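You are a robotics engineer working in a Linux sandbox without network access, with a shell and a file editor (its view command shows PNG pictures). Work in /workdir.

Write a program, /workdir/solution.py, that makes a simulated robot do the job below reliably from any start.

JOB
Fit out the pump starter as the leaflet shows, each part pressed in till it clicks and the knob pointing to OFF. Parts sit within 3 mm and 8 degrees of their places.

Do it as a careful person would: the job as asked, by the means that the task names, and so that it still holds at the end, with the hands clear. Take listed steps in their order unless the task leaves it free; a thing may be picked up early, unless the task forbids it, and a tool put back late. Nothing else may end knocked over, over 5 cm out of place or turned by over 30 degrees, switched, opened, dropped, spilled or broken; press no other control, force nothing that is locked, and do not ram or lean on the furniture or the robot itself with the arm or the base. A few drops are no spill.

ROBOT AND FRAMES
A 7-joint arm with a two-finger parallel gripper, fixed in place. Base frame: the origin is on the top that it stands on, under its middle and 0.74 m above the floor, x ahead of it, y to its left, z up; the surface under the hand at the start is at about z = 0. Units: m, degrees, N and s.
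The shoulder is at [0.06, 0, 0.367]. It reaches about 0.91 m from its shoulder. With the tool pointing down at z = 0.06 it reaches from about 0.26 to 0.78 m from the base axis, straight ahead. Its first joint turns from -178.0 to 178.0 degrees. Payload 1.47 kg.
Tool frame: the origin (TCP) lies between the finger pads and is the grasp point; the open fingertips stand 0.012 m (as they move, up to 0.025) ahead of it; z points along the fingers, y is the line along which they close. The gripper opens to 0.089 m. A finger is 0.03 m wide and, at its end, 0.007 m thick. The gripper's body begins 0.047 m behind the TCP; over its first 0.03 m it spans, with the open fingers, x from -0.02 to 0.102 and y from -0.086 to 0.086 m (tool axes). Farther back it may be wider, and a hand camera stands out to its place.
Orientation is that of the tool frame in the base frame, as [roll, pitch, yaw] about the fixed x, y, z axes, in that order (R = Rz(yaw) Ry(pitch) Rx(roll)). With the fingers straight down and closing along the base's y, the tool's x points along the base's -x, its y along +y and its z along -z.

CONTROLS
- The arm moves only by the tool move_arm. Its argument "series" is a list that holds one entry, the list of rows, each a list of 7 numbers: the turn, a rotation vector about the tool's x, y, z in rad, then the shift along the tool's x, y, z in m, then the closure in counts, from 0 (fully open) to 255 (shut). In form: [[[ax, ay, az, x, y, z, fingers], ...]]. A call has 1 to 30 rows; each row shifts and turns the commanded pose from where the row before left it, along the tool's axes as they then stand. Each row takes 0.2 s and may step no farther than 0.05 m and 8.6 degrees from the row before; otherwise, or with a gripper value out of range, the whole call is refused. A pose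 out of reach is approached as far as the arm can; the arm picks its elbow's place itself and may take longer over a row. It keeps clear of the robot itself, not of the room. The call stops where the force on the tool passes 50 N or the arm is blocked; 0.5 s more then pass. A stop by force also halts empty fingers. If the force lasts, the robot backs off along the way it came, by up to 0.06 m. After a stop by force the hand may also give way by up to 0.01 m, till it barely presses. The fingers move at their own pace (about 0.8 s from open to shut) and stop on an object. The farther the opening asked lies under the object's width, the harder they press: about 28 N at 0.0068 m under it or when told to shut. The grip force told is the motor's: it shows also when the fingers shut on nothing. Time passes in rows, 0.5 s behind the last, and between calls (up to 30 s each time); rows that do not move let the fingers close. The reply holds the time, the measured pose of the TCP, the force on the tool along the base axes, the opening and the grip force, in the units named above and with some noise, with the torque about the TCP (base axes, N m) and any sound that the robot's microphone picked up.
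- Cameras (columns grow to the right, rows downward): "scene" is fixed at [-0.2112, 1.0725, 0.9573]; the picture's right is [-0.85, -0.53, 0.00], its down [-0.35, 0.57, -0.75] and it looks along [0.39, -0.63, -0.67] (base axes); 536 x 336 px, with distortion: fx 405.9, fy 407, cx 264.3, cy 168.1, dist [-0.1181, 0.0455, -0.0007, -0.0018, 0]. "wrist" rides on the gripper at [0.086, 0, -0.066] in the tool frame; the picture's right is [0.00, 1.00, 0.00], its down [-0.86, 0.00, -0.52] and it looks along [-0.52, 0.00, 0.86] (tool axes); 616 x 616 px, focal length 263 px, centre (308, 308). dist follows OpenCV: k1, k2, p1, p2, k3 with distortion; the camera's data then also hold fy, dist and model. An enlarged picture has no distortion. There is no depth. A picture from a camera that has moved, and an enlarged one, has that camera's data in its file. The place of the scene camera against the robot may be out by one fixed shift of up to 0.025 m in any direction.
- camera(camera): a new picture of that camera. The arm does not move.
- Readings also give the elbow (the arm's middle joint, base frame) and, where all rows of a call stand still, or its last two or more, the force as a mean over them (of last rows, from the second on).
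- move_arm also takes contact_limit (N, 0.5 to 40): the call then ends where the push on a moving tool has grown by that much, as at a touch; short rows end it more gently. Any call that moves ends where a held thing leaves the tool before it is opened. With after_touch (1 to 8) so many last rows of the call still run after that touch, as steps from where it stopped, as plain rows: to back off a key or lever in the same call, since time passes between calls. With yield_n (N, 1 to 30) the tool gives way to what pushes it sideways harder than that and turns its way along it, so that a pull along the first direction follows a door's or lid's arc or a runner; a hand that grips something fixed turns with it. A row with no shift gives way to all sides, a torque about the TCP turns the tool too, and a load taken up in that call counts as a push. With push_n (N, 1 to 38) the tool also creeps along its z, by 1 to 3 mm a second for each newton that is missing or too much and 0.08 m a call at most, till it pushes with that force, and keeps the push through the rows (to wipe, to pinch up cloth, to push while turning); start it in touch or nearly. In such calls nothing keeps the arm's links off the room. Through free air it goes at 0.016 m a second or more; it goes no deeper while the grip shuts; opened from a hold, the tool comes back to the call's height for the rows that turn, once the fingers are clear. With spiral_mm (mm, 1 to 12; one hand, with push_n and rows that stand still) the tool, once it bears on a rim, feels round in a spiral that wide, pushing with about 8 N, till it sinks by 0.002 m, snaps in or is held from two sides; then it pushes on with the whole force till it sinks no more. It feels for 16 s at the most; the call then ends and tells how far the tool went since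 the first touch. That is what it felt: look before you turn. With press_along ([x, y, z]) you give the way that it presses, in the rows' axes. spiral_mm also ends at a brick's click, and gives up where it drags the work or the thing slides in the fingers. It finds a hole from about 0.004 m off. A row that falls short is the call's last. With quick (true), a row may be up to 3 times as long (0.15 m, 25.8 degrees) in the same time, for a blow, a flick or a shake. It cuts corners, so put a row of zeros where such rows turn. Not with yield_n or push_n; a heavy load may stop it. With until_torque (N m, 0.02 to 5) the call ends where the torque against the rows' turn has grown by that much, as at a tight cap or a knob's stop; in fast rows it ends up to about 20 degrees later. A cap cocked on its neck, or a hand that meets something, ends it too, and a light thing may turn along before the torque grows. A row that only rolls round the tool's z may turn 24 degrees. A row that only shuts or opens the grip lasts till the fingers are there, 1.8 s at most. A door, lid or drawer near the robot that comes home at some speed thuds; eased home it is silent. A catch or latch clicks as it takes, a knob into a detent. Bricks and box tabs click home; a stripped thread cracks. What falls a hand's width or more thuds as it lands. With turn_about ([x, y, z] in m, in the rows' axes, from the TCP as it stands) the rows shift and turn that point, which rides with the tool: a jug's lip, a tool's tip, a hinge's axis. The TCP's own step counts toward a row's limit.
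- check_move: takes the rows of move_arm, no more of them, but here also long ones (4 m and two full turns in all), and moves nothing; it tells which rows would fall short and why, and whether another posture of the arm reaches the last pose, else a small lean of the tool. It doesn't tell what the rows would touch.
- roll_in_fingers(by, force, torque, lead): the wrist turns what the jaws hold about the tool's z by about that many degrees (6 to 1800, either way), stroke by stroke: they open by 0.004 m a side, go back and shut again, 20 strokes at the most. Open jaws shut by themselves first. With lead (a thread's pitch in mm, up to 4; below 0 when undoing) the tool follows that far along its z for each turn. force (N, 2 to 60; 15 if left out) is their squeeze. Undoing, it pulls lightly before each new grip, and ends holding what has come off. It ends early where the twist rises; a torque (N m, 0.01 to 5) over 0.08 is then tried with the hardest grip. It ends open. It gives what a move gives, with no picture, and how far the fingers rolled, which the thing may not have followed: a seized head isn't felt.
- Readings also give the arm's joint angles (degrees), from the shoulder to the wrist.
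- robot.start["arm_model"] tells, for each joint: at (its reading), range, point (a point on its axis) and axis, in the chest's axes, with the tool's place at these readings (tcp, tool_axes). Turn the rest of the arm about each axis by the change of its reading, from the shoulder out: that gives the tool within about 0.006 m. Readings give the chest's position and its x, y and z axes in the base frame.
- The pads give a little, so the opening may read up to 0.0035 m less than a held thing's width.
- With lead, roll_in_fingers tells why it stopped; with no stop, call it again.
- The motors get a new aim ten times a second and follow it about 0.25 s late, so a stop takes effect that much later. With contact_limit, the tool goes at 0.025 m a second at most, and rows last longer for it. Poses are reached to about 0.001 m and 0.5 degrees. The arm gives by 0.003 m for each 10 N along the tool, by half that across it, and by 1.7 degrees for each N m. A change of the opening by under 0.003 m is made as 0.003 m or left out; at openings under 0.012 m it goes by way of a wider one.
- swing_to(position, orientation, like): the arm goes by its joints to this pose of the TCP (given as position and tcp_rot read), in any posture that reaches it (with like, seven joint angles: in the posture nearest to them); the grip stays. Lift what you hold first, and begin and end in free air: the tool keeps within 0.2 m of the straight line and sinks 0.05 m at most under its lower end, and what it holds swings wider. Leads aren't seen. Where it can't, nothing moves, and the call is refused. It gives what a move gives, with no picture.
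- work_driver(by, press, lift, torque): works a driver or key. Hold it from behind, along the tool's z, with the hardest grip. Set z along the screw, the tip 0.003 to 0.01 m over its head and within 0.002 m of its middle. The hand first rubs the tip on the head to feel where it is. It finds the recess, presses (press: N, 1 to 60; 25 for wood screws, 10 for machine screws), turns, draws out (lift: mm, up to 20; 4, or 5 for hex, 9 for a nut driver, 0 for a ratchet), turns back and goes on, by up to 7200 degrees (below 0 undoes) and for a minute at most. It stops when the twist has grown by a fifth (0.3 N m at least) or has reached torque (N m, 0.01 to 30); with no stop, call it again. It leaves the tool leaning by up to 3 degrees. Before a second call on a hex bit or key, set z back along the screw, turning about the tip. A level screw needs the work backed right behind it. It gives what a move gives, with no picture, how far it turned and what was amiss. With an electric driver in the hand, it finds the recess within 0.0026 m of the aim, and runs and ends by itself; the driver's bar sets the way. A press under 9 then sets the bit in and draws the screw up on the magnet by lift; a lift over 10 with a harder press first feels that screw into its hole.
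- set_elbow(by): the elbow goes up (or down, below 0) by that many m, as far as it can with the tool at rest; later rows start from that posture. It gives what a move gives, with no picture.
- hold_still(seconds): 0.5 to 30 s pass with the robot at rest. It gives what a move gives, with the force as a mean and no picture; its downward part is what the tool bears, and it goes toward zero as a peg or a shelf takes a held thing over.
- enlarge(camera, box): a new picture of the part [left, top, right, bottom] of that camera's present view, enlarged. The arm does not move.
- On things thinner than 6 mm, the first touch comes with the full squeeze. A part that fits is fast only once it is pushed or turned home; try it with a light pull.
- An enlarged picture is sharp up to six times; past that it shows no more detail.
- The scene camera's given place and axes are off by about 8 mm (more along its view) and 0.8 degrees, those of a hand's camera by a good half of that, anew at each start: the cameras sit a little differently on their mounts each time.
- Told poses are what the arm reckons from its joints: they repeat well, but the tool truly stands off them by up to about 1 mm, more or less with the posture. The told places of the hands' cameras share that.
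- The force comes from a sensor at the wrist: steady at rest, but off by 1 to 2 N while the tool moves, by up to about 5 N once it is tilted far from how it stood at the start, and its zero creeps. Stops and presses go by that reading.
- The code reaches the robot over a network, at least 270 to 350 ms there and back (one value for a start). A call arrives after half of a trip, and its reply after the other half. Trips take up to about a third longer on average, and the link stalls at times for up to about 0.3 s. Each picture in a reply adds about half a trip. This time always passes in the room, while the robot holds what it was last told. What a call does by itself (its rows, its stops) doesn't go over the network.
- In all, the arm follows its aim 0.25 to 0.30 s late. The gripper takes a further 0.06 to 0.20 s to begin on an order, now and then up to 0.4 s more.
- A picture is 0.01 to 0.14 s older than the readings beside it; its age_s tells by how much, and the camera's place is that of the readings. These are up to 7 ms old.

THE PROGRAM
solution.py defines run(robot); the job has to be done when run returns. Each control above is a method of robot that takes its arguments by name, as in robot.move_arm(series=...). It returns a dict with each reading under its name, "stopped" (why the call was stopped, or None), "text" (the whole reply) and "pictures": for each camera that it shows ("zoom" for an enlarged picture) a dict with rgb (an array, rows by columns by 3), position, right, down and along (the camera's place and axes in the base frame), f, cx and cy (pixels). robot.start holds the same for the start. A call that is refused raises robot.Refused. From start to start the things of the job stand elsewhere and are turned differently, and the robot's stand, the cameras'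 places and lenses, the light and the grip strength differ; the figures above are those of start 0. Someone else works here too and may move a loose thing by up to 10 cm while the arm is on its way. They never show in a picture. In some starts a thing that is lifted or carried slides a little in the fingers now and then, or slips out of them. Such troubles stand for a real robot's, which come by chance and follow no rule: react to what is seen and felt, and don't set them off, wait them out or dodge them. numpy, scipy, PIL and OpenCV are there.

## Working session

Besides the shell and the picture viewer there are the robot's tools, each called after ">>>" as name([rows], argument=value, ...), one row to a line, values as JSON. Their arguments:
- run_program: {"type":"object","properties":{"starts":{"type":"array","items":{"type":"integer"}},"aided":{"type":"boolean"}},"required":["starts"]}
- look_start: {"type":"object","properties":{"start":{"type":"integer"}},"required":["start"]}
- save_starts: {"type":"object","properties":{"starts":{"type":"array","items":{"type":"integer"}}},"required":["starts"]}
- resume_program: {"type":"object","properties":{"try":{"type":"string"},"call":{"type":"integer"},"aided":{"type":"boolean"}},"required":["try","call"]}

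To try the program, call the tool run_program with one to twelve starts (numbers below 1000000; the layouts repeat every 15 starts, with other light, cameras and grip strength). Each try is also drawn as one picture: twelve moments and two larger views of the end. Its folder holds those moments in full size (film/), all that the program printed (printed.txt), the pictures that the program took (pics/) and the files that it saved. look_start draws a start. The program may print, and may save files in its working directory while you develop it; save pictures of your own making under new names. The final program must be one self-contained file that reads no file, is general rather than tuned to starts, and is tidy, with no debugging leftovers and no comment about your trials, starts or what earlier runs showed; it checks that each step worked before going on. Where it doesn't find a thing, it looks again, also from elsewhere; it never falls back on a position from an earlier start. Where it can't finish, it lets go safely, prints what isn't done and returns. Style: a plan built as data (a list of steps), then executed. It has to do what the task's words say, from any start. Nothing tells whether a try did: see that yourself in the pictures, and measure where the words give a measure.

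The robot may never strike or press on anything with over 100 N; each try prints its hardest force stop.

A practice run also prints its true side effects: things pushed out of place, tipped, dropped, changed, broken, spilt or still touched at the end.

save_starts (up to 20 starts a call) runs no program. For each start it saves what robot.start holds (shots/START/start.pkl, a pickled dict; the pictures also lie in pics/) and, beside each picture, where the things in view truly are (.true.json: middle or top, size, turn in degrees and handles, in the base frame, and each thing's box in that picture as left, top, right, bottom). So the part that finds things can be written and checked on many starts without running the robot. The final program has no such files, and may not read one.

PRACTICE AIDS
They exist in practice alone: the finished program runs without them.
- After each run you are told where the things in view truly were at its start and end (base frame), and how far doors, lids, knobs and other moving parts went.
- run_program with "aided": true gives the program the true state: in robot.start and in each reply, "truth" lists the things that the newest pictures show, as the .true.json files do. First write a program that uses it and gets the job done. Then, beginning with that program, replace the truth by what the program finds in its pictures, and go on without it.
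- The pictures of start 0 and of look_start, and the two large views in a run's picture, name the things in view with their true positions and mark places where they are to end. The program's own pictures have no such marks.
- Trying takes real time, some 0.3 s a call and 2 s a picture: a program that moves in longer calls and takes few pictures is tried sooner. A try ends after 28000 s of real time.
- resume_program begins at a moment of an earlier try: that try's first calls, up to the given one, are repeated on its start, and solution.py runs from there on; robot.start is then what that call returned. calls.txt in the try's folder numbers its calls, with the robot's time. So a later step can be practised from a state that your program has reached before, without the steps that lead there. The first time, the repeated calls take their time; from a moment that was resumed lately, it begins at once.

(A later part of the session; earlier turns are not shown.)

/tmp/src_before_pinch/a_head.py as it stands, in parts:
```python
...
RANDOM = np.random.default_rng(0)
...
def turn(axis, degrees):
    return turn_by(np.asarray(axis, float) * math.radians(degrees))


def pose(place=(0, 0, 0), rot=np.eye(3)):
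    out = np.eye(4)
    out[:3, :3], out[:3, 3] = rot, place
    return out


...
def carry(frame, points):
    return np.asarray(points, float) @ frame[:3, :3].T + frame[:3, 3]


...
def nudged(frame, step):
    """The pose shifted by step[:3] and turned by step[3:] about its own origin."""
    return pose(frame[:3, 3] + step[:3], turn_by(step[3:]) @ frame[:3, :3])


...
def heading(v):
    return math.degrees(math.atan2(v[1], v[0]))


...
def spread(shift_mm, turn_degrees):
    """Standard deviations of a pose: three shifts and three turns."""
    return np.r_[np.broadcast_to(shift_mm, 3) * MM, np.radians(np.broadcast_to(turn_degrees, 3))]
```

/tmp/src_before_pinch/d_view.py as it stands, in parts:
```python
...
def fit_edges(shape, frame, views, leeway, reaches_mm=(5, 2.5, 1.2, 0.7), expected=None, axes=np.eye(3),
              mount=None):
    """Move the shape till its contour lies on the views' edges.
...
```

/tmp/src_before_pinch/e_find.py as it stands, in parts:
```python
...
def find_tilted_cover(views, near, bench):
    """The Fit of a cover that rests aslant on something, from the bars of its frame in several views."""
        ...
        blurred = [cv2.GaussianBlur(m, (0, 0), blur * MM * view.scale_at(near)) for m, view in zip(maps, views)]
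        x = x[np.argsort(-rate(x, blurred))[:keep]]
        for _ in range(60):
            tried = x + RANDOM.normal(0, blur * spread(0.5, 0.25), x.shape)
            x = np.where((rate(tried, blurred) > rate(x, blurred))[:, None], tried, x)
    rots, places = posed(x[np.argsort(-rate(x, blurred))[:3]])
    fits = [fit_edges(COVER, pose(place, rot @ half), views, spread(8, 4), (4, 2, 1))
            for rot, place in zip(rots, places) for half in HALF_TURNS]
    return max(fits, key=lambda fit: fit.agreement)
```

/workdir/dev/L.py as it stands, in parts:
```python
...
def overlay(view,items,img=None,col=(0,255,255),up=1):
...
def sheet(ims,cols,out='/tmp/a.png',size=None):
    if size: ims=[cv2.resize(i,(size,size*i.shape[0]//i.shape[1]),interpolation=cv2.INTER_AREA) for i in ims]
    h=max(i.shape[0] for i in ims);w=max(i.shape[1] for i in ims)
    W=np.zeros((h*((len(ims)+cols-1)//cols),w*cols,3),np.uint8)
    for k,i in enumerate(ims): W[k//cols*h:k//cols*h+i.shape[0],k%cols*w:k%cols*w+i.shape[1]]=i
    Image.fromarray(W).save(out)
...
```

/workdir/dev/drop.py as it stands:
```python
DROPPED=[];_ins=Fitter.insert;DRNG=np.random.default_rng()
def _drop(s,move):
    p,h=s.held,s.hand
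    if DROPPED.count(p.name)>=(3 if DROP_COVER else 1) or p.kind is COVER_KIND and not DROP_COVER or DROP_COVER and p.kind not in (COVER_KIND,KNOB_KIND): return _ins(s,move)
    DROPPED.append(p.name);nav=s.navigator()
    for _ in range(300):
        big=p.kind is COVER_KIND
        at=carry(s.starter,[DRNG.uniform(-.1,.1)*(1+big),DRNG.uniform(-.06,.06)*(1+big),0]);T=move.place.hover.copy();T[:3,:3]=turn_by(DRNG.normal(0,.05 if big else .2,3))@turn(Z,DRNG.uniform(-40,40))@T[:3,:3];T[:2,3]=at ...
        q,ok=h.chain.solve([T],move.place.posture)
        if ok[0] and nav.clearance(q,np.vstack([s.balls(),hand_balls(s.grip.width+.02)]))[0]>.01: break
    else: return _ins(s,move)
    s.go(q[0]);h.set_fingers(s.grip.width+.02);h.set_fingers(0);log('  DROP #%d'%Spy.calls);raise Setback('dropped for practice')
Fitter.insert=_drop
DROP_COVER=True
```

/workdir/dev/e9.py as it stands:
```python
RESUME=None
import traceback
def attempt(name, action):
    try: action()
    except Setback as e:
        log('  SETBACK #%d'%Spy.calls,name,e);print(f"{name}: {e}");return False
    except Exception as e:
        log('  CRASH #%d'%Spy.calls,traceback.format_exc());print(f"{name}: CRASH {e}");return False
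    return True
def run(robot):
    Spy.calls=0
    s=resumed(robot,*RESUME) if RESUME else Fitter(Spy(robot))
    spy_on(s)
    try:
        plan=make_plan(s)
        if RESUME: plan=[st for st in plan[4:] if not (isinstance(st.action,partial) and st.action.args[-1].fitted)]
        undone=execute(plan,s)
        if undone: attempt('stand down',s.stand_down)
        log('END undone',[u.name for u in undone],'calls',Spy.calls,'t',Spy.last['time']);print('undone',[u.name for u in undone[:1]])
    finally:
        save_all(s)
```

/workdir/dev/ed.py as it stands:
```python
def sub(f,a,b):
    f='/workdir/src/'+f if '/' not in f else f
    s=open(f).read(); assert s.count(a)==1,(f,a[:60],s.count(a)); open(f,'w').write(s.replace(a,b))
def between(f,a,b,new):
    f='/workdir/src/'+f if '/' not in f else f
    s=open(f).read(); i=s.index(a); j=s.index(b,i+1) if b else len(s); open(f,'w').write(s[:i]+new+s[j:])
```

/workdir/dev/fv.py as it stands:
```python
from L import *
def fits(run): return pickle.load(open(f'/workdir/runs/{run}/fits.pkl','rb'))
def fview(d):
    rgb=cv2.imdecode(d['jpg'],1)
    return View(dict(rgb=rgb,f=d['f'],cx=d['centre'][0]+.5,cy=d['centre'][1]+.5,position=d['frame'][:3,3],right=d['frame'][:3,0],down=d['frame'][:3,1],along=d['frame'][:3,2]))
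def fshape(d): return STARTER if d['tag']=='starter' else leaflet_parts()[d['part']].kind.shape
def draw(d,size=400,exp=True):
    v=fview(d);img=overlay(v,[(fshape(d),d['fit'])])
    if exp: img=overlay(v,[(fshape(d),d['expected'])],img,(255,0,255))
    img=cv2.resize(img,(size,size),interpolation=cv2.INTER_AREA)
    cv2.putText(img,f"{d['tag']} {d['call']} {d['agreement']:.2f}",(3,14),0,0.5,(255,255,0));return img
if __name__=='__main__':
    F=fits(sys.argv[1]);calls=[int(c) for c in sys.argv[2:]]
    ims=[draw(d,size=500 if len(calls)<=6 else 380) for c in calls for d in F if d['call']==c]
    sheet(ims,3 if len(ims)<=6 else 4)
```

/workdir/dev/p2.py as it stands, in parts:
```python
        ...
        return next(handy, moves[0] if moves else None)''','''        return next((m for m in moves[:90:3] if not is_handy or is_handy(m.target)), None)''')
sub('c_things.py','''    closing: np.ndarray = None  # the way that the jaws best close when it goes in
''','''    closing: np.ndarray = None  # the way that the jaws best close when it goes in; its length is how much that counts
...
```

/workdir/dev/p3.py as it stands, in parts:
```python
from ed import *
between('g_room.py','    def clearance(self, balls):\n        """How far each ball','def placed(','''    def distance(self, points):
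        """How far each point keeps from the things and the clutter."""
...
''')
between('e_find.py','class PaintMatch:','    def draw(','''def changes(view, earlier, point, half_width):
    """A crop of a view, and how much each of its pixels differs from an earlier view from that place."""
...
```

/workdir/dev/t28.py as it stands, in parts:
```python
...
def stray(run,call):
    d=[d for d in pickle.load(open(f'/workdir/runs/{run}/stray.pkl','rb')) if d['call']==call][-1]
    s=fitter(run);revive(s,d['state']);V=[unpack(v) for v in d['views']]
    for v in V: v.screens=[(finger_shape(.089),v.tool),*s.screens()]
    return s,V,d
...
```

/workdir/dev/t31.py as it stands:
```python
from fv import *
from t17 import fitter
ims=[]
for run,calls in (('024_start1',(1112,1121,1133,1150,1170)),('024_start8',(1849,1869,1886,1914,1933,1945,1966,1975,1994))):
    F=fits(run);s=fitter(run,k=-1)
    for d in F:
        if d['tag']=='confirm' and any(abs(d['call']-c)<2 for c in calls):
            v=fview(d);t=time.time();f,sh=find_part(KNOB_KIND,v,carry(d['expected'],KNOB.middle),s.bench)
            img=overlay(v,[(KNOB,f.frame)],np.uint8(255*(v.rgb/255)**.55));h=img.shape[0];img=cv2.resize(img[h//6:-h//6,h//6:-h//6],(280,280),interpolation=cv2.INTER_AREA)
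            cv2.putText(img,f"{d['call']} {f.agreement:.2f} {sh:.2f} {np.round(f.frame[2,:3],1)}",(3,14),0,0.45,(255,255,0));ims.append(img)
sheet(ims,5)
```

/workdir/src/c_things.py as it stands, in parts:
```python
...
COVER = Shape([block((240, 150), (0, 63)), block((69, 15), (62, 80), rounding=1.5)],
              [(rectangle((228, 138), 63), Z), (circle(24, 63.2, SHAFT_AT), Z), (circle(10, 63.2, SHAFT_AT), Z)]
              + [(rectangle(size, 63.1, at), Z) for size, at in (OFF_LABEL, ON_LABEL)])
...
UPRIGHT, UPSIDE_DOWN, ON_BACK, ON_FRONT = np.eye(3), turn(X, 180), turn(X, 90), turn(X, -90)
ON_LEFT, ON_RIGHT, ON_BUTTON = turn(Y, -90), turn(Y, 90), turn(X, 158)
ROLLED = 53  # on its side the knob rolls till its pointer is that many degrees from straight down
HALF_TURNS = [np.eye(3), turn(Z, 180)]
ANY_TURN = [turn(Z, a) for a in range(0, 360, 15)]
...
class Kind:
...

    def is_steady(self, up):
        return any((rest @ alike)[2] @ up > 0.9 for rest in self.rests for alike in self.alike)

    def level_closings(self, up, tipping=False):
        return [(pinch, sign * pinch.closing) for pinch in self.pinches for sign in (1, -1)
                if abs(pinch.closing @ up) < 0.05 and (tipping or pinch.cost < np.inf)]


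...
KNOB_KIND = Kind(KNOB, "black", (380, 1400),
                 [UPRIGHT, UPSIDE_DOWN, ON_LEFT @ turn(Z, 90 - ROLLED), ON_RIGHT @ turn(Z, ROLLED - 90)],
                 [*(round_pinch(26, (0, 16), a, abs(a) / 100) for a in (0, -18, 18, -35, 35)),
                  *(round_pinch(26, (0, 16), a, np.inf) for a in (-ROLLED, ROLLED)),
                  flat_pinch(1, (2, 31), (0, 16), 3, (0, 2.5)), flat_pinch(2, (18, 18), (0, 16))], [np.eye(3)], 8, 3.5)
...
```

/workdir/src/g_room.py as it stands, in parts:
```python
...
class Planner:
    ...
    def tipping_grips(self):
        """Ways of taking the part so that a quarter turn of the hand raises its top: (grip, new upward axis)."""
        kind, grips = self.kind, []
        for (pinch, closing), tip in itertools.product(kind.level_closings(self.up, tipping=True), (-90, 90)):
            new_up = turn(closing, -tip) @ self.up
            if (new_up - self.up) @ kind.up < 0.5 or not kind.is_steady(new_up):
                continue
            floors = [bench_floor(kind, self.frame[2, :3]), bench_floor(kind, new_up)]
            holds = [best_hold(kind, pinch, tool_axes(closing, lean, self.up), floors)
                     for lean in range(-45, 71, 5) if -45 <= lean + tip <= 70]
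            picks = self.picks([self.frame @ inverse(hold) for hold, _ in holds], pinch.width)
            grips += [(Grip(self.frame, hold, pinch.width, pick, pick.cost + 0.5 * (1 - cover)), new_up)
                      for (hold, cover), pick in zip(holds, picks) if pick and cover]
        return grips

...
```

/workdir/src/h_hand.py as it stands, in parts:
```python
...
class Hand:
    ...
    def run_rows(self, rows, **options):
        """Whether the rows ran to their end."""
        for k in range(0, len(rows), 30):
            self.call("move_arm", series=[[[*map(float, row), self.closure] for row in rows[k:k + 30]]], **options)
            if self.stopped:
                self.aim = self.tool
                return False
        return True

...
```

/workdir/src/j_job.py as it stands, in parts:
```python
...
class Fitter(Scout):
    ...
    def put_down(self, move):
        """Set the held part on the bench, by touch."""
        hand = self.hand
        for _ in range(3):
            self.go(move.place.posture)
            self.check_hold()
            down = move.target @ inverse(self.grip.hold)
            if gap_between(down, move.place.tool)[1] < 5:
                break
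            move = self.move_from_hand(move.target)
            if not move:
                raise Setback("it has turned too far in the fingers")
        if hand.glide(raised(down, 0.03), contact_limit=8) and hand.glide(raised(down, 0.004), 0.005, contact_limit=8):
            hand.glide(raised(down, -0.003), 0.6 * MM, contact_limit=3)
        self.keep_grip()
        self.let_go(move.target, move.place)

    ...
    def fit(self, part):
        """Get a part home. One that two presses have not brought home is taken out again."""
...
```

View /tmp/a.png

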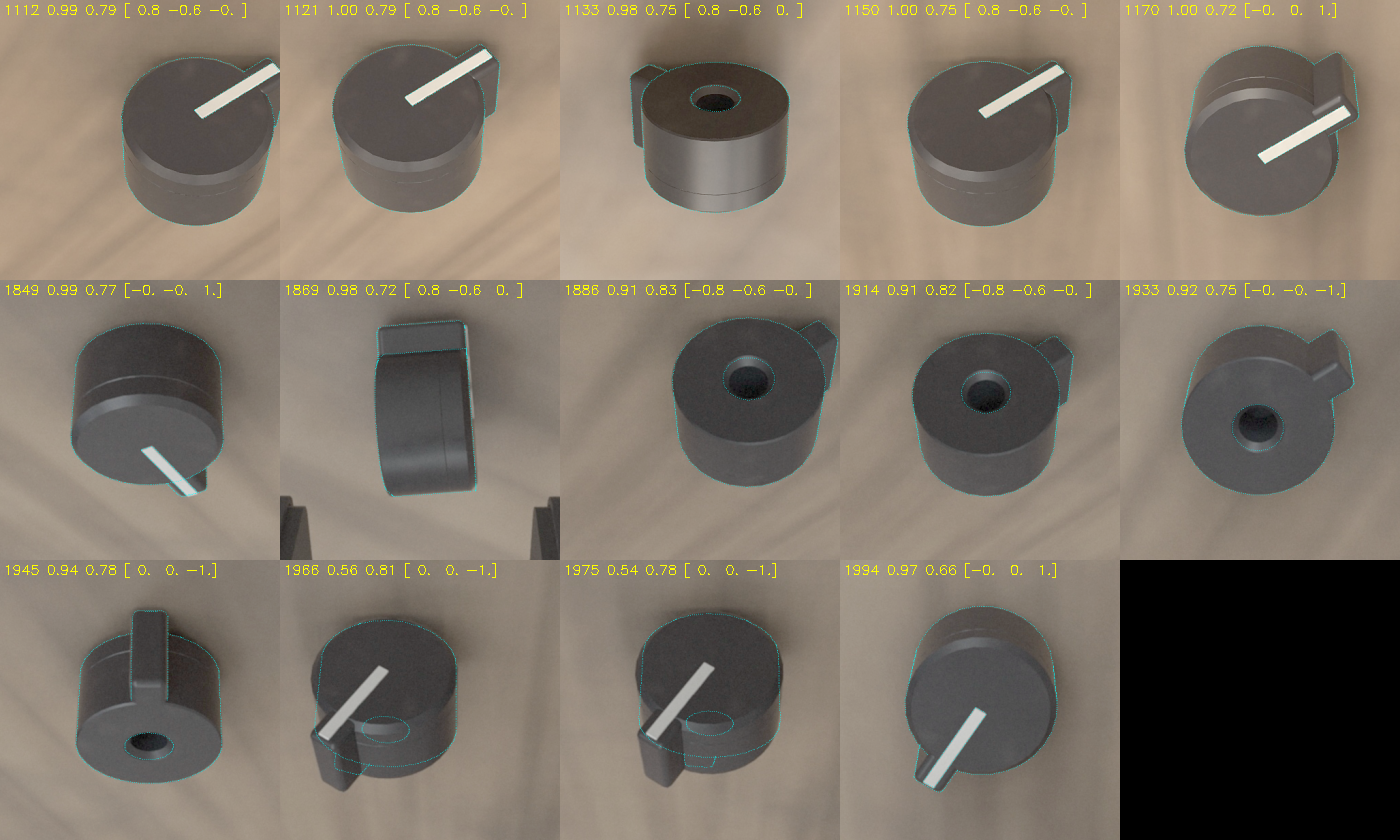

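```bash
cd /workdir/dev; cat > /tmp/ed3.py <<'EOF'
from ed import *
c='c_things.py'
between(c,'ROLLED = 53','HALF_TURNS = ','')
between(c,'    def is_steady(self, up):','    def level_closings','')
sub(c,'[UPRIGHT, UPSIDE_DOWN, ON_LEFT @ turn(Z, 90 - ROLLED), ON_RIGHT @ turn(Z, ROLLED - 90)],','[UPRIGHT, UPSIDE_DOWN, *(ON_BACK @ turn(Z, a) for a in (0, -35, 35, -53, 53, -90, 90, -127, 127))],')
sub(c,'for a in (-ROLLED, ROLLED))','for a in (-53, 53))')
sub('g_room.py',' < 0.5 or not kind.is_steady(new_up):',' < 0.5:')
sub('e_find.py','''    return max(fits, key=lambda fit: fit.agreement)
''','''    for _ in range(3):
        best = max(fits, key=lambda fit: fit.agreement).frame
        fits += [fit_edges(COVER, nudged(best, RANDOM.normal(0, spread(2, 2))), views, spread(8, 4), (3, 1.5, 0.8))
                 for _ in range(6)]
    return max(fits, key=lambda fit: fit.agreement)
''')
EOF
PYTHONPATH=. python3 /tmp/ed3.py; ./mk.sh; export OMP_NUM_THREADS=1; python3 t31.py; cp /tmp/a.png /tmp/b.png; cat > t32.py <<'EOF'
from t28 import *
for run,call in [('024_start8',c) for c in (891,951,966,980,1553,1615,1650)]+[('024_start1',803),('024_start0',887),('024_start0',959)]:
    s,V,d=stray(run,call);t=time.time();f=find_tilted_cover(V,d['middle'][0],s.bench)
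    print(run,call,'%.2f'%f.agreement,f.frame[2,:3],carry(f.frame,COVER.middle)*1e3,'%.0f'%heading(f.frame[:3,0]),'%.0fs'%(time.time()-t),'single',['%.2f'%fit_edges(COVER,f.frame,[v],spread(3,2),(3,1.5,.8)).agreement for v in V])
EOF
python3 t32.py
```

```text
024_start8 891 0.72 [ 0.05 -0.16  0.99] [ 486.04 -259.53   56.51] -138 6s single ['0.88', '0.86', '0.82']
024_start8 951 0.77 [ 0.05 -0.16  0.99] [ 485.91 -259.74   56.72] -138 6s single ['0.90', '0.78', '0.88']
024_start8 966 0.82 [ 0.05 -0.16  0.99] [ 486.1  -259.47   56.26] -138 6s single ['0.86', '0.95', '0.93']
024_start8 980 0.71 [-0.05  0.16  0.99] [ 485.8  -259.5    55.54] 42 6s single ['0.85', '0.93', '0.69']
024_start8 1553 0.78 [ 0.01 -0.39  0.92] [ 438.28 -325.37   64.82] -149 6s single ['0.93', '0.87', '0.85']
024_start8 1615 0.77 [ 0.   -0.39  0.92] [ 439.03 -324.81   65.54] -149 6s single ['0.91', '0.71', '0.89']
024_start8 1650 0.80 [0.07 0.05 1.  ] [ 156.2  -367.99   51.47] 14 5s single ['0.92', '0.77', '0.82']
024_start1 803 0.88 [-0.   -0.46  0.89] [ 556.46 -371.45   69.63] -164 5s single ['0.94', '0.77', '0.90']
024_start0 887 0.50 [-0.   -0.61  0.79] [477.63  35.36  77.77] 84 5s single ['0.43', '0.48', '0.62']
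024_start0 959 0.47 [ 0.  -0.6  0.8] [477.89  34.15  77.56] 84 5s single ['0.45', '0.54', '0.46']
```

View /tmp/b.png

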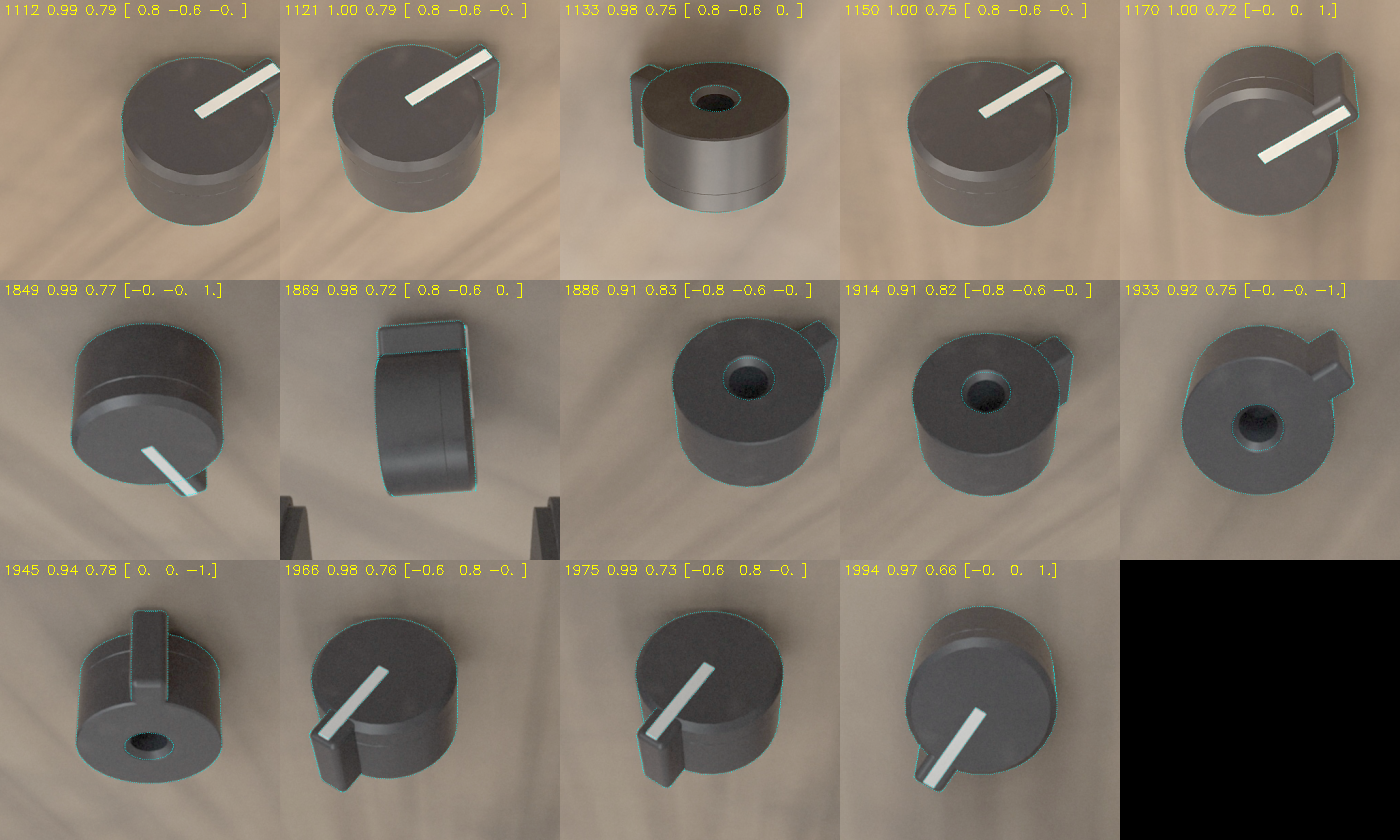

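```bash
cd /workdir/dev; cat > /tmp/ed4.py <<'EOF'
from ed import *
between('e_find.py','    fits = [fit_edges(COVER, pose(place, rot @ half)',None,'''    fits = [fit_edges(COVER, pose(place, rot), views, spread(8, 4), (4, 2, 1)) for rot, place in zip(rots, places)]
    for shake in (0, 2, 2, 2, 1, 0):
        best = max(fits, key=lambda fit: fit.agreement).frame
        guesses = [nudged(best @ pose(rot=half), RANDOM.normal(0, spread(shake, shake)))
                   for half in HALF_TURNS * (1 + shake)]
        fits += [fit_edges(COVER, guess, views, spread(8, 4), (3, 1.5, 0.8)) for guess in guesses]
    return max(fits, key=lambda fit: fit.agreement)


''')
EOF
PYTHONPATH=. python3 /tmp/ed4.py; ./mk.sh; tail -c 300 ../src/e_find.py | cat -A | tail -4; OMP_NUM_THREADS=1 python3 t32.py | cut -c1-90; sed -i 's/(3 if DROP_COVER else 1)/(2 if DROP_COVER else 1)/' drop.py; ./mk.sh trace.py e9.py drop.py
```

```text
        fits += [fit_edges(COVER, guess, views, spread(8, 4), (3, 1.5, 0.8)) for guess in guesses]$
    return max(fits, key=lambda fit: fit.agreement)$
$
$
024_start8 891 0.71 [ 0.05 -0.16  0.99] [ 486.04 -259.53   56.52] -138 6s single ['0.88', 
024_start8 951 0.77 [ 0.05 -0.16  0.99] [ 485.92 -259.73   56.75] -138 6s single ['0.90', 
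024_start8 966 0.82 [ 0.05 -0.16  0.99] [ 486.06 -259.5    56.3 ] -138 6s single ['0.86', 
024_start8 980 0.78 [ 0.05 -0.16  0.99] [ 485.99 -259.32   55.45] -138 7s single ['0.94', 
024_start8 1553 0.61 [-0.01 -0.38  0.92] [ 435.35 -327.11   63.99] -149 6s single ['0.62',
024_start8 1615 0.76 [ 0.   -0.39  0.92] [ 439.09 -324.72   65.65] -149 6s single ['0.92',
024_start8 1650 0.79 [0.07 0.05 1.  ] [ 156.16 -368.01   51.39] 14 6s single ['0.92', '0.7
024_start1 803 0.87 [-0.   -0.46  0.89] [ 556.44 -371.46   69.63] -164 6s single ['0.94', 
024_start0 887 0.50 [0.01 0.61 0.79] [477.63  35.45  77.62] -96 7s single ['0.46', '0.49',
024_start0 959 0.47 [ 0.  -0.6  0.8] [478.    34.09  76.9 ] 84 6s single ['0.44', '0.54', 
```

>>> run_program(starts=[3,1,8,10])

```text
start 3: the program ran to its end; ended at 1634 s after 1085 calls; force stops 0; side effects: none; picture: runs/026_start3/film.png
truly, at the start (base frame, m): black start capacitor middle [0.014, -0.194, 0.018], turned 55.0 degrees; silver run capacitor middle [0.154, -0.193, 0.014], turned -104.0 degrees; orange plug-in relay middle [0.32, -0.141, 0.011], turned 136.0 degrees; green overload trip middle [0.495, -0.229, 0.013], turned -148.0 degrees; cartridge fuse middle [0.223, -0.371, 0.007], turned -69.0 degrees; cartridge fuse middle [0.168, 0.091, 0.007], turned 74.0 degrees; red link plug middle [0.276, -0.309, 0.007], turned 6.0 degrees; yellow link plug middle [0.257, -0.128, 0.007], turned 114.0 degrees; blue link plug middle [0.293, 0.083, 0.007], turned -48.0 degrees; clear starter cover middle [0.553, -0.542, 0.04], turned -19.0 degrees; black pointer knob middle [0.582, -0.308, 0.008], turned 148.0 degrees
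truly, at the end (base frame, m): black start capacitor middle [0.355, -0.205, 0.04], turned 52.0 degrees; silver run capacitor middle [0.395, -0.244, 0.037], turned 80.0 degrees; orange plug-in relay middle [0.432, -0.282, 0.035], turned 135.0 degrees; green overload trip middle [0.472, -0.322, 0.033], turned -45.0 degrees; cartridge fuse middle [0.3, -0.246, 0.023], turned -45.0 degrees; cartridge fuse middle [0.326, -0.271, 0.023], turned -45.0 degrees; red link plug middle [0.355, -0.3, 0.026], turned -45.0 degrees; yellow link plug middle [0.379, -0.324, 0.026], turned 135.0 degrees; blue link plug middle [0.403, -0.348, 0.026], turned 135.0 degrees; clear starter cover middle [0.389, -0.29, 0.054], turned -45.0 degrees; black pointer knob middle [0.433, -0.375, 0.085], turned -45.0 degrees; pump starter leaflet middle [0.609, -0.079, 0.133], turned -46.0 degrees
fit the cover: dropped for practice
fit the cover: dropped for practice
fit the cover: it is not where it was
fit the knob, pointing to OFF: dropped for practice
fit the knob, pointing to OFF: dropped for practice
undone []

start 1: the program ran to its end; ended at 1680 s after 1095 calls; force stops 0; side effects: none; picture: runs/026_start1/film.png
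truly, at the start (base frame, m): black start capacitor middle [0.644, -0.294, 0.018], turned -42.0 degrees; silver run capacitor middle [0.56, -0.233, 0.014], turned 1.0 degrees; orange plug-in relay middle [0.617, -0.033, 0.011], turned -76.0 degrees; green overload trip middle [0.707, -0.462, 0.013], turned -69.0 degrees; cartridge fuse middle [0.599, -0.14, 0.007], turned 47.0 degrees; cartridge fuse middle [0.763, -0.236, 0.007], turned 88.0 degrees; red link plug middle [0.463, -0.151, 0.007], turned -24.0 degrees; yellow link plug middle [0.643, -0.216, 0.007], turned -38.0 degrees; blue link plug middle [0.582, -0.39, 0.007], turned 131.0 degrees; clear starter cover middle [0.126, -0.333, 0.04], turned 160.0 degrees; black pointer knob middle [0.309, -0.166, 0.008], turned 66.0 degrees
truly, at the end (base frame, m): black start capacitor middle [0.504, -0.306, 0.04], turned 61.0 degrees; silver run capacitor middle [0.448, -0.306, 0.037], turned 51.0 degrees; orange plug-in relay middle [0.395, -0.306, 0.034], turned 0.0 degrees; green overload trip middle [0.339, -0.306, 0.033], turned -180.0 degrees; cartridge fuse middle [0.514, -0.239, 0.023], turned 0.0 degrees; cartridge fuse middle [0.478, -0.24, 0.023], turned 0.0 degrees; red link plug middle [0.437, -0.239, 0.026], turned 180.0 degrees; yellow link plug middle [0.403, -0.239, 0.026], turned -180.0 degrees; blue link plug middle [0.369, -0.239, 0.026], turned 0.0 degrees; clear starter cover middle [0.42, -0.27, 0.054], turned -180.0 degrees; black pointer knob middle [0.329, -0.241, 0.085], turned -180.0 degrees; pump starter leaflet middle [0.42, -0.559, 0.133], turned 180.0 degrees
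fit the cover: the fingers did not close on it
fit the cover: dropped for practice
fit the cover: dropped for practice
fit the knob, pointing to OFF: dropped for practice
fit the knob, pointing to OFF: dropped for practice
undone []

start 8: the program ran to its end; ended at 1908 s after 1243 calls; force stops 0; side effects: none; picture: runs/026_start8/film.png
truly, at the start (base frame, m): black start capacitor middle [0.716, -0.19, 0.018], turned -54.0 degrees; silver run capacitor middle [0.807, -0.263, 0.014], turned 32.0 degrees; orange plug-in relay middle [0.506, -0.371, 0.011], turned -10.0 degrees; green overload trip middle [0.533, -0.304, 0.013], turned -37.0 degrees; cartridge fuse middle [0.329, -0.41, 0.007], turned 81.0 degrees; cartridge fuse middle [0.624, -0.106, 0.007], turned -9.0 degrees; red link plug middle [0.791, -0.356, 0.007], turned 111.0 degrees; yellow link plug middle [0.426, -0.407, 0.007], turned 43.0 degrees; blue link plug middle [0.614, -0.244, 0.007], turned -5.0 degrees; clear starter cover middle [0.03, -0.359, 0.04], turned 175.0 degrees; black pointer knob middle [0.247, -0.093, 0.008], turned 133.0 degrees
truly, at the end (base frame, m): black start capacitor middle [0.404, -0.306, 0.04], turned 161.0 degrees; silver run capacitor middle [0.348, -0.306, 0.037], turned -62.0 degrees; orange plug-in relay middle [0.295, -0.306, 0.034], turned 0.0 degrees; green overload trip middle [0.239, -0.306, 0.033], turned 178.0 degrees; cartridge fuse middle [0.414, -0.24, 0.023], turned 0.0 degrees; cartridge fuse middle [0.378, -0.239, 0.023], turned 0.0 degrees; red link plug middle [0.337, -0.239, 0.026], turned -1.0 degrees; yellow link plug middle [0.303, -0.239, 0.026], turned 0.0 degrees; blue link plug middle [0.269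, -0.239, 0.026], turned -1.0 degrees; clear starter cover middle [0.32, -0.27, 0.054], turned 180.0 degrees; black pointer knob middle [0.229, -0.241, 0.085], turned -180.0 degrees; pump starter leaflet middle [0.337, -0.57, 0.133], turned 179.0 degrees
fit the start capacitor: the arm stopped on its way (the held thing left the tool; the commanded pose is now the measured one)
fit the blue link plug: it has turned too far in the fingers
free the hand: the arm stopped on its way (the held thing left the tool; the commanded pose is now the measured one)
fit the cover: dropped for practice
fit the cover: dropped for practice
fit the knob, pointing to OFF: dropped for practice
fit the knob, pointing to OFF: it is not where it was
fit the knob, pointing to OFF: dropped for practice
fit the knob, pointing to OFF: the fingers did not close on it
undone []

start 10: the program ran to its end; ended at 1993 s after 1250 calls; force stops 0; side effects: none; picture: runs/026_start10/film.png
truly, at the start (base frame, m): black start capacitor middle [0.198, 0.468, 0.018], turned 65.0 degrees; silver run capacitor middle [0.444, 0.097, 0.014], turned 68.0 degrees; orange plug-in relay middle [0.354, 0.393, 0.011], turned -84.0 degrees; green overload trip middle [0.324, 0.635, 0.013], turned -1.0 degrees; cartridge fuse middle [0.228, 0.06, 0.007], turned -163.0 degrees; cartridge fuse middle [0.221, 0.583, 0.007], turned 101.0 degrees; red link plug middle [0.186, 0.183, 0.007], turned 27.0 degrees; yellow link plug middle [0.393, 0.491, 0.007], turned -163.0 degrees; blue link plug middle [0.428, 0.283, 0.007], turned -98.0 degrees; clear starter cover middle [0.239, -0.14, 0.04], turned -106.0 degrees; black pointer knob middle [0.442, -0.061, 0.008], turned -108.0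 degrees; pump starter leaflet middle [0.596, 0.214, 0.133], turned -90.0 degrees
truly, at the end (base frame, m): black start capacitor middle [0.356, 0.254, 0.041], turned -59.0 degrees; silver run capacitor middle [0.356, 0.198, 0.037], turned -98.0 degrees; orange plug-in relay middle [0.356, 0.145, 0.034], turned -90.0 degrees; green overload trip middle [0.356, 0.089, 0.033], turned -90.0 degrees; cartridge fuse middle [0.29, 0.264, 0.023], turned -90.0 degrees; cartridge fuse middle [0.29, 0.228, 0.023], turned 90.0 degrees; red link plug middle [0.289, 0.187, 0.026], turned 90.0 degrees; yellow link plug middle [0.289, 0.153, 0.026], turned 90.0 degrees; blue link plug middle [0.289, 0.119, 0.026], turned -91.0 degrees; clear starter cover middle [0.32, 0.17, 0.054], turned -90.0 degrees; black pointer knob middle [0.291, 0.079, 0.085], turned -92.0 degrees; pump starter leaflet middle [0.596, 0.214, 0.133], turned -90.0 degrees
fit the red link plug: it is not where it was
fit the red link plug: it has shifted in the fingers
fit the red link plug: the arm stopped on its way (the held thing left the tool; the commanded pose is now the measured one)
fit the cover: dropped for practice
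fit the cover: dropped for practice
fit the knob, pointing to OFF: dropped for practice
fit the knob, pointing to OFF: dropped for practice
fit the knob, pointing to OFF: it has slipped out of the fingers
undone []
```

```bash
cd /workdir/dev; python3 an.py 026 | grep -v "DROP\|dropped for\|starter #\|CHANGE" | sed 's/fit the knob, pointing to OFF//; s/move_arm //' | cut -c1-150
```

```text
##### 026_start1
   cover | SETBACK #767 fit the cover the fingers did not close on it
   cover | LOSE cover #770 [ 0.13 -0.33  0.  ]
   cover | #784 t1167 heard: thud F [0.2, 0.4, 0.1]
   cover | LOSE cover #789 [ 0.35 -0.2   0.16]
   cover | TILTED #809 a0.93 s1.00 up [-0.01  0.27  0.96] at [ 0.37 -0.21  0.02] near [ 0.35 -0.19  0.05] 7s
   cover | #820 t1234 heard: thud F [0.0, 0.4, -0.2]
   cover | LOSE cover #825 [ 0.24 -0.26  0.15]
   cover | TILTED #845 a0.94 s1.00 up [-0.21 -0.    0.98] at [ 0.23 -0.26  0.02] near [ 0.25 -0.25  0.05] 6s
   knob | LOSE knob #931 [ 0.5  -0.22  0.16]
   knob | TUMBLED #948 a0.90 s1.00 share0.86 up [ 0.01 -0.01  1.  ] at [ 0.51 -0.22  0.08] 2s
   knob | LOSE knob #964 [ 0.37 -0.22  0.16]
   knob | TUMBLED #983 a0.73 s1.00 share0.93 up [ 0.  0. -1.] at [ 0.37 -0.23  0.08] 2s
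   knob | 0.6:17(4) 0.4:22 -1.0:23 -3.2:23 -> none
   knob | END undone [] calls 1095 t 1679.9
##### 026_start10
   first fus | move #424 SEAT 25>25 w51 skew0 c7.2 from [0.23 0.06] to [0.29 0.26]
   first fus | hold #447 a0.98 s0.79 a0 0.56 w50.7 [0.04 0.02 1.13 -0.13 8.00 0.18]
   red link  | LOSE red link plug #680 [0.2  0.19 0.01]
   red link  | confirm #680 a0.50 s1.00 [2.62 -2.14 -0.37 0.13 -0.16 -9.71]
   red link  | SETBACK #680 fit the red link plug it is not where it was
   red link  | move #707 bench 48>48 w30 skew28 c6.6 from [0.14 0.19] to [0.34 0.38]
   red link  | first #719 a0.00 s0.00 a0 0.00 w34.4 same
   red link  | hold #723 a0.29 s0.86 a0 0.20 w34.4 same
   red link  | SETBACK #723 fit the red link plug it has shifted in the fingers
   red link  | #728 t1106 stopped in row 28: FORCE F [0.8, 0.0, 0.6]
   red link  | LOSE red link plug #730 [0.34 0.38 0.01]
   red link  | #764 t1169 swing_to heard: thud / stopped: LEFT TOOL F [0.8, 0.5, 0.7]
   red link  | SETBACK #764 fit the red link plug the arm stopped on its way (LEFT TOOL)
   red link  | LOSE red link plug #768 [0.25 0.47 0.16]
   cover | LOSE cover #925 [0.26 0.31 0.13]
   cover | TILTED #946 a0.75 s1.00 up [0.   0.2  0.98] at [0.27 0.32 0.01] near [0.27 0.31 0.05] 7s
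   cover | LOSE cover #962 [0.37 0.18 0.16]
   cover | TILTED #978 a0.89 s1.00 up [ 0.   -0.27  0.96] at [0.37 0.18 0.02] near [0.37 0.18 0.05] 7s
   knob | LOSE knob #1047 [0.37 0.15 0.13]
   knob | TUMBLED #1064 a0.73 s1.00 share0.85 up [ 0.01  0.04 -1.  ] at [0.37 0.15 0.08] 1s
   knob | LOSE knob #1125 [0.36 0.19 0.16]
   knob | TUMBLED #1144 a0.89 s1.00 share0.98 up [-0.02  0.01 -1.  ] at [0.35 0.2  0.08] 2s
   knob | #1180 t1887 stopped in row 5: LEFT TOOL F [0.7, 0.1, 0.7]
   knob | SETBACK #1180  it has slipped out of the fingers
   knob | LOSE knob #1184 [0.4  0.4  0.08]
   knob | END undone [] calls 1250 t 1993.0
##### 026_start3
    | REFUSED swing_to it found no way there; nothing moved
   start cap | REFUSED swing_to it found no way there; nothing moved
   second fu | move #458 bench 48>48 w14 skew0 c6.2 from [0.17 0.09] to [ 0.18 -0.31]
   cover | #768 t1137 heard: thud F [0.2, -0.7, 0.2]
   cover | LOSE cover #773 [ 0.42 -0.42  0.13]
   cover | TILTED #790 a0.91 s1.00 up [-0.    0.33  0.94] at [ 0.41 -0.37  0.02] near [ 0.42 -0.42  0.05] 7s
   cover | LOSE cover #808 [ 0.61 -0.35  0.13]
   cover | LOSE cover #818 [ 0.63 -0.35  0.  ]
   cover | confirm #818 a0.50 s0.87 [1.46 -1.03 0.34 1.08 0.49 0.21]
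   cover | SETBACK #818 fit the cover it is not where it was
   cover | TILTED #839 a0.93 s1.00 up [-0.05 -0.06  1.  ] at [ 0.63 -0.36  0.01] near [ 0.63 -0.35  0.05] 6s
   knob | LOSE knob #908 [ 0.32 -0.3   0.15]
   knob | TUMBLED #927 a0.59 s1.00 share0.62 up [-0.01  0.03 -1.  ] at [ 0.32 -0.3   0.08] 2s
   knob | confirm #930 a0.66 s1.00 [0.11 0.15 -0.31 0.16 -0.28 1.82]
   knob | first #934 a0.70 s0.80 a0 0.70 w26.0 [-1.35 -0.59 0.32 0.18 -0.34 -0.08]
   knob | hold #939 a0.64 s0.80 a0 0.64 w26.0 same
   knob | #980 t1485 heard: thud F [0.8, -0.5, 0.7]
   knob | LOSE knob #985 [ 0.4  -0.32  0.15]
   knob | END undone [] calls 1083 t 1633.9
##### 026_start8
   start cap | #96 t136 swing_to stopped: LEFT TOOL F [0.3, 0.3, 0.0]
   start cap | SETBACK #96 fit the start capacitor the arm stopped on its way (LEFT TOOL)
   start cap | LOSE start capacitor #100 [ 0.4  -0.3   0.07]
   start cap | TUMBLED #117 a0.55 s0.50 share0.45 up [0. 1. 0.] at [ 0.46 -0.31  0.02] 2s
   first fus | 7.6:4 7.1:5 6.7:7 6.3:9 -> none
   blue link | first #522 a0.67 s0.78 a0 0.67 w30.0 [2.39 -2.87 0.26 0.30 0.41 0.62]
   blue link | hold #527 a0.80 s0.80 a0 0.49 w30.0 [7.34 0.91 -3.86 0.54 9.93 0.84]
   blue link | SETBACK #527 fit the blue link plug it has turned too far in the fingers
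   blue link | #530 t757 swing_to stopped: LEFT TOOL F [0.8, -2.6, 1.4]
   blue link | SETBACK #530 free the hand the arm stopped on its way (LEFT TOOL)
   blue link | LOSE blue link plug #534 [ 0.57 -0.27  0.07]
   blue link | hold #571 a0.97 s0.49 a0 0.22 w14.1 [1.90 0.14 3.72 0.11 7.83 0.14]
   blue link | -1.0:26 -1.0:31 -1.1:38 -1.1:45(5) -> none
   red link  | first #767 a0.71 s0.77 a0 0.71 w30.0 [2.62 -3.09 -0.56 -0.38 0.23 -0.52]
   cover | #849 t1244 heard: thud F [0.9, -0.2, 0.2]
   cover | LOSE cover #854 [ 0.35 -0.16  0.14]
   cover | LOSE cover #876 [ 0.43 -0.38  0.16]
   cover | TILTED #895 a0.80 s1.00 up [ 0.13 -0.15  0.98] at [ 0.37 -0.34  0.03] near [ 0.43 -0.38  0.05] 8s
   knob | LOSE knob #946 [ 0.25 -0.09  0.  ]
   knob | LOSE knob #987 [ 0.35 -0.32  0.14]
   knob | TUMBLED #1005 a0.58 s1.00 share0.89 up [ 0.02  0.06 -1.  ] at [ 0.35 -0.32  0.08] 2s
   knob | confirm #1008 a0.69 s1.00 [0.05 -0.61 -0.35 0.30 0.11 -0.99]
   knob | LOSE knob #1027 [ 0.56 -0.3   0.01]
   knob | confirm #1027 a0.46 s0.88 [0.94 0.44 -0.07 0.11 -0.12 -3.14]
   knob | SETBACK #1027  it is not where it was
   knob | LOSE knob #1091 [ 0.28 -0.26  0.13]
   knob | TUMBLED #1106 a0.75 s1.00 share0.92 up [-0.03  0.03 -1.  ] at [ 0.25 -0.29  0.08] 1s
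   knob | SETBACK #1114  the fingers did not close on it
   knob | LOSE knob #1118 [ 0.25 -0.29  0.09]
   knob | TUMBLED #1137 a0.75 s1.00 share0.93 up [-0.02  0.01 -1.  ] at [ 0.25 -0.29  0.08] 1s
   knob | END undone [] calls 1243 t 1907.9
```

```bash
cd /workdir/dev; grep -A7 "1.1:45" ../runs/026_start8/trace.txt | cut -c1-120; grep -B3 -A1 "#522\|#767 a\|#1114" ../runs/026_start8/trace.txt | grep -v POSTURE | cut -c1-130; python3 - <<'EOF'
from fv import *
ims=[]
for run,calls in (('026_start8',(518,522,527,763,767,1008,1027,1109)),('026_start3',(930,934)),('026_start10',(680,723))):
    for d in fits(run):
        if any(abs(d['call']-c)<2 for c in calls):
            v=fview(d);img=overlay(v,[(fshape(d),d['fit'])],np.uint8(255*(v.rgb/255)**.6));h=img.shape[0];img=cv2.resize(img[h//8:-h//8,h//8:-h//8],(330,330),interpolation=cv2.INTER_AREA)
            cv2.putText(img,f"{d['tag']} {d['call']} {d['agreement']:.2f}",(3,14),0,0.45,(255,255,0));ims.append(img)
sheet(ims,4)
EOF
```

```text
     11.9:-0 9.1:0 6.8:-0 4.4:-0 1.8:-0 -0.7:-0 -0.9:6 -0.9:15(5) -1.0:18 -1.0:26 -1.0:31 -1.1:38 -1.1:45(5) -> none [-0
  inspect #632 a0.95 s0.52 [-0.04 0.06 -1.04 1.33 -0.27 1.21]
== yellow link plug call 645
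 move #648 bench 0>0 w28 skew0 c1.0 from [ 0.43 -0.4 ] to [ 0.53 -0.33]
  confirm #651 a1.00 s1.00 [0.87 -0.80 -0.76 -0.10 -0.26 -0.18]
  first #655 a0.95 s0.57 a0 0.95 w28.1 [0.42 0.41 0.76 0.10 0.33 -0.32]
  hold #658 a0.88 s0.57 a0 0.88 w28.1 same
 move #663 bench -30>60 w30 skew0 c1.6 from [ 0.53 -0.33] to [ 0.52 -0.34]
== blue link plug call 508
 move #511 bench -25>65 w30 skew0 c2.3 from [ 0.63 -0.24] to [ 0.61 -0.24]
  confirm #518 a1.00 s1.00 [1.37 -0.06 -2.09 0.05 -0.02 -0.01]
  first #522 a0.67 s0.78 a0 0.67 w30.0 [2.39 -2.87 0.26 0.30 0.41 0.62]
  hold #527 a0.80 s0.80 a0 0.49 w30.0 [7.34 0.91 -3.86 0.54 9.93 0.84]
--
  hold #753 a1.00 s0.73 a0 0.71 w30.0 [-2.02 -0.21 1.51 0.09 -1.40 -0.13]
 move #758 bench -30>60 w30 skew0 c1.3 from [ 0.6  -0.29] to [ 0.6  -0.31]
  confirm #763 a1.00 s1.00 [1.28 1.31 -1.08 0.23 -0.01 0.29]
  first #767 a0.71 s0.77 a0 0.71 w30.0 [2.62 -3.09 -0.56 -0.38 0.23 -0.52]
  hold #773 a0.75 s0.80 a0 0.69 w30.0 same
--
  TUMBLED #1106 a0.75 s1.00 share0.92 up [-0.03  0.03 -1.  ] at [ 0.25 -0.29  0.08] 1s
 move #1106 bench -23>65 w26 skew0 c2.4 from [ 0.25 -0.29] to [ 0.11 -0.41]
  confirm #1109 a0.91 s0.98 [0.02 1.07 -0.84 0.10 0.09 -3.33]
  SETBACK #1114 fit the knob, pointing to OFF the fingers did not close on it
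  LOSE knob #1118 [ 0.25 -0.29  0.09]
```

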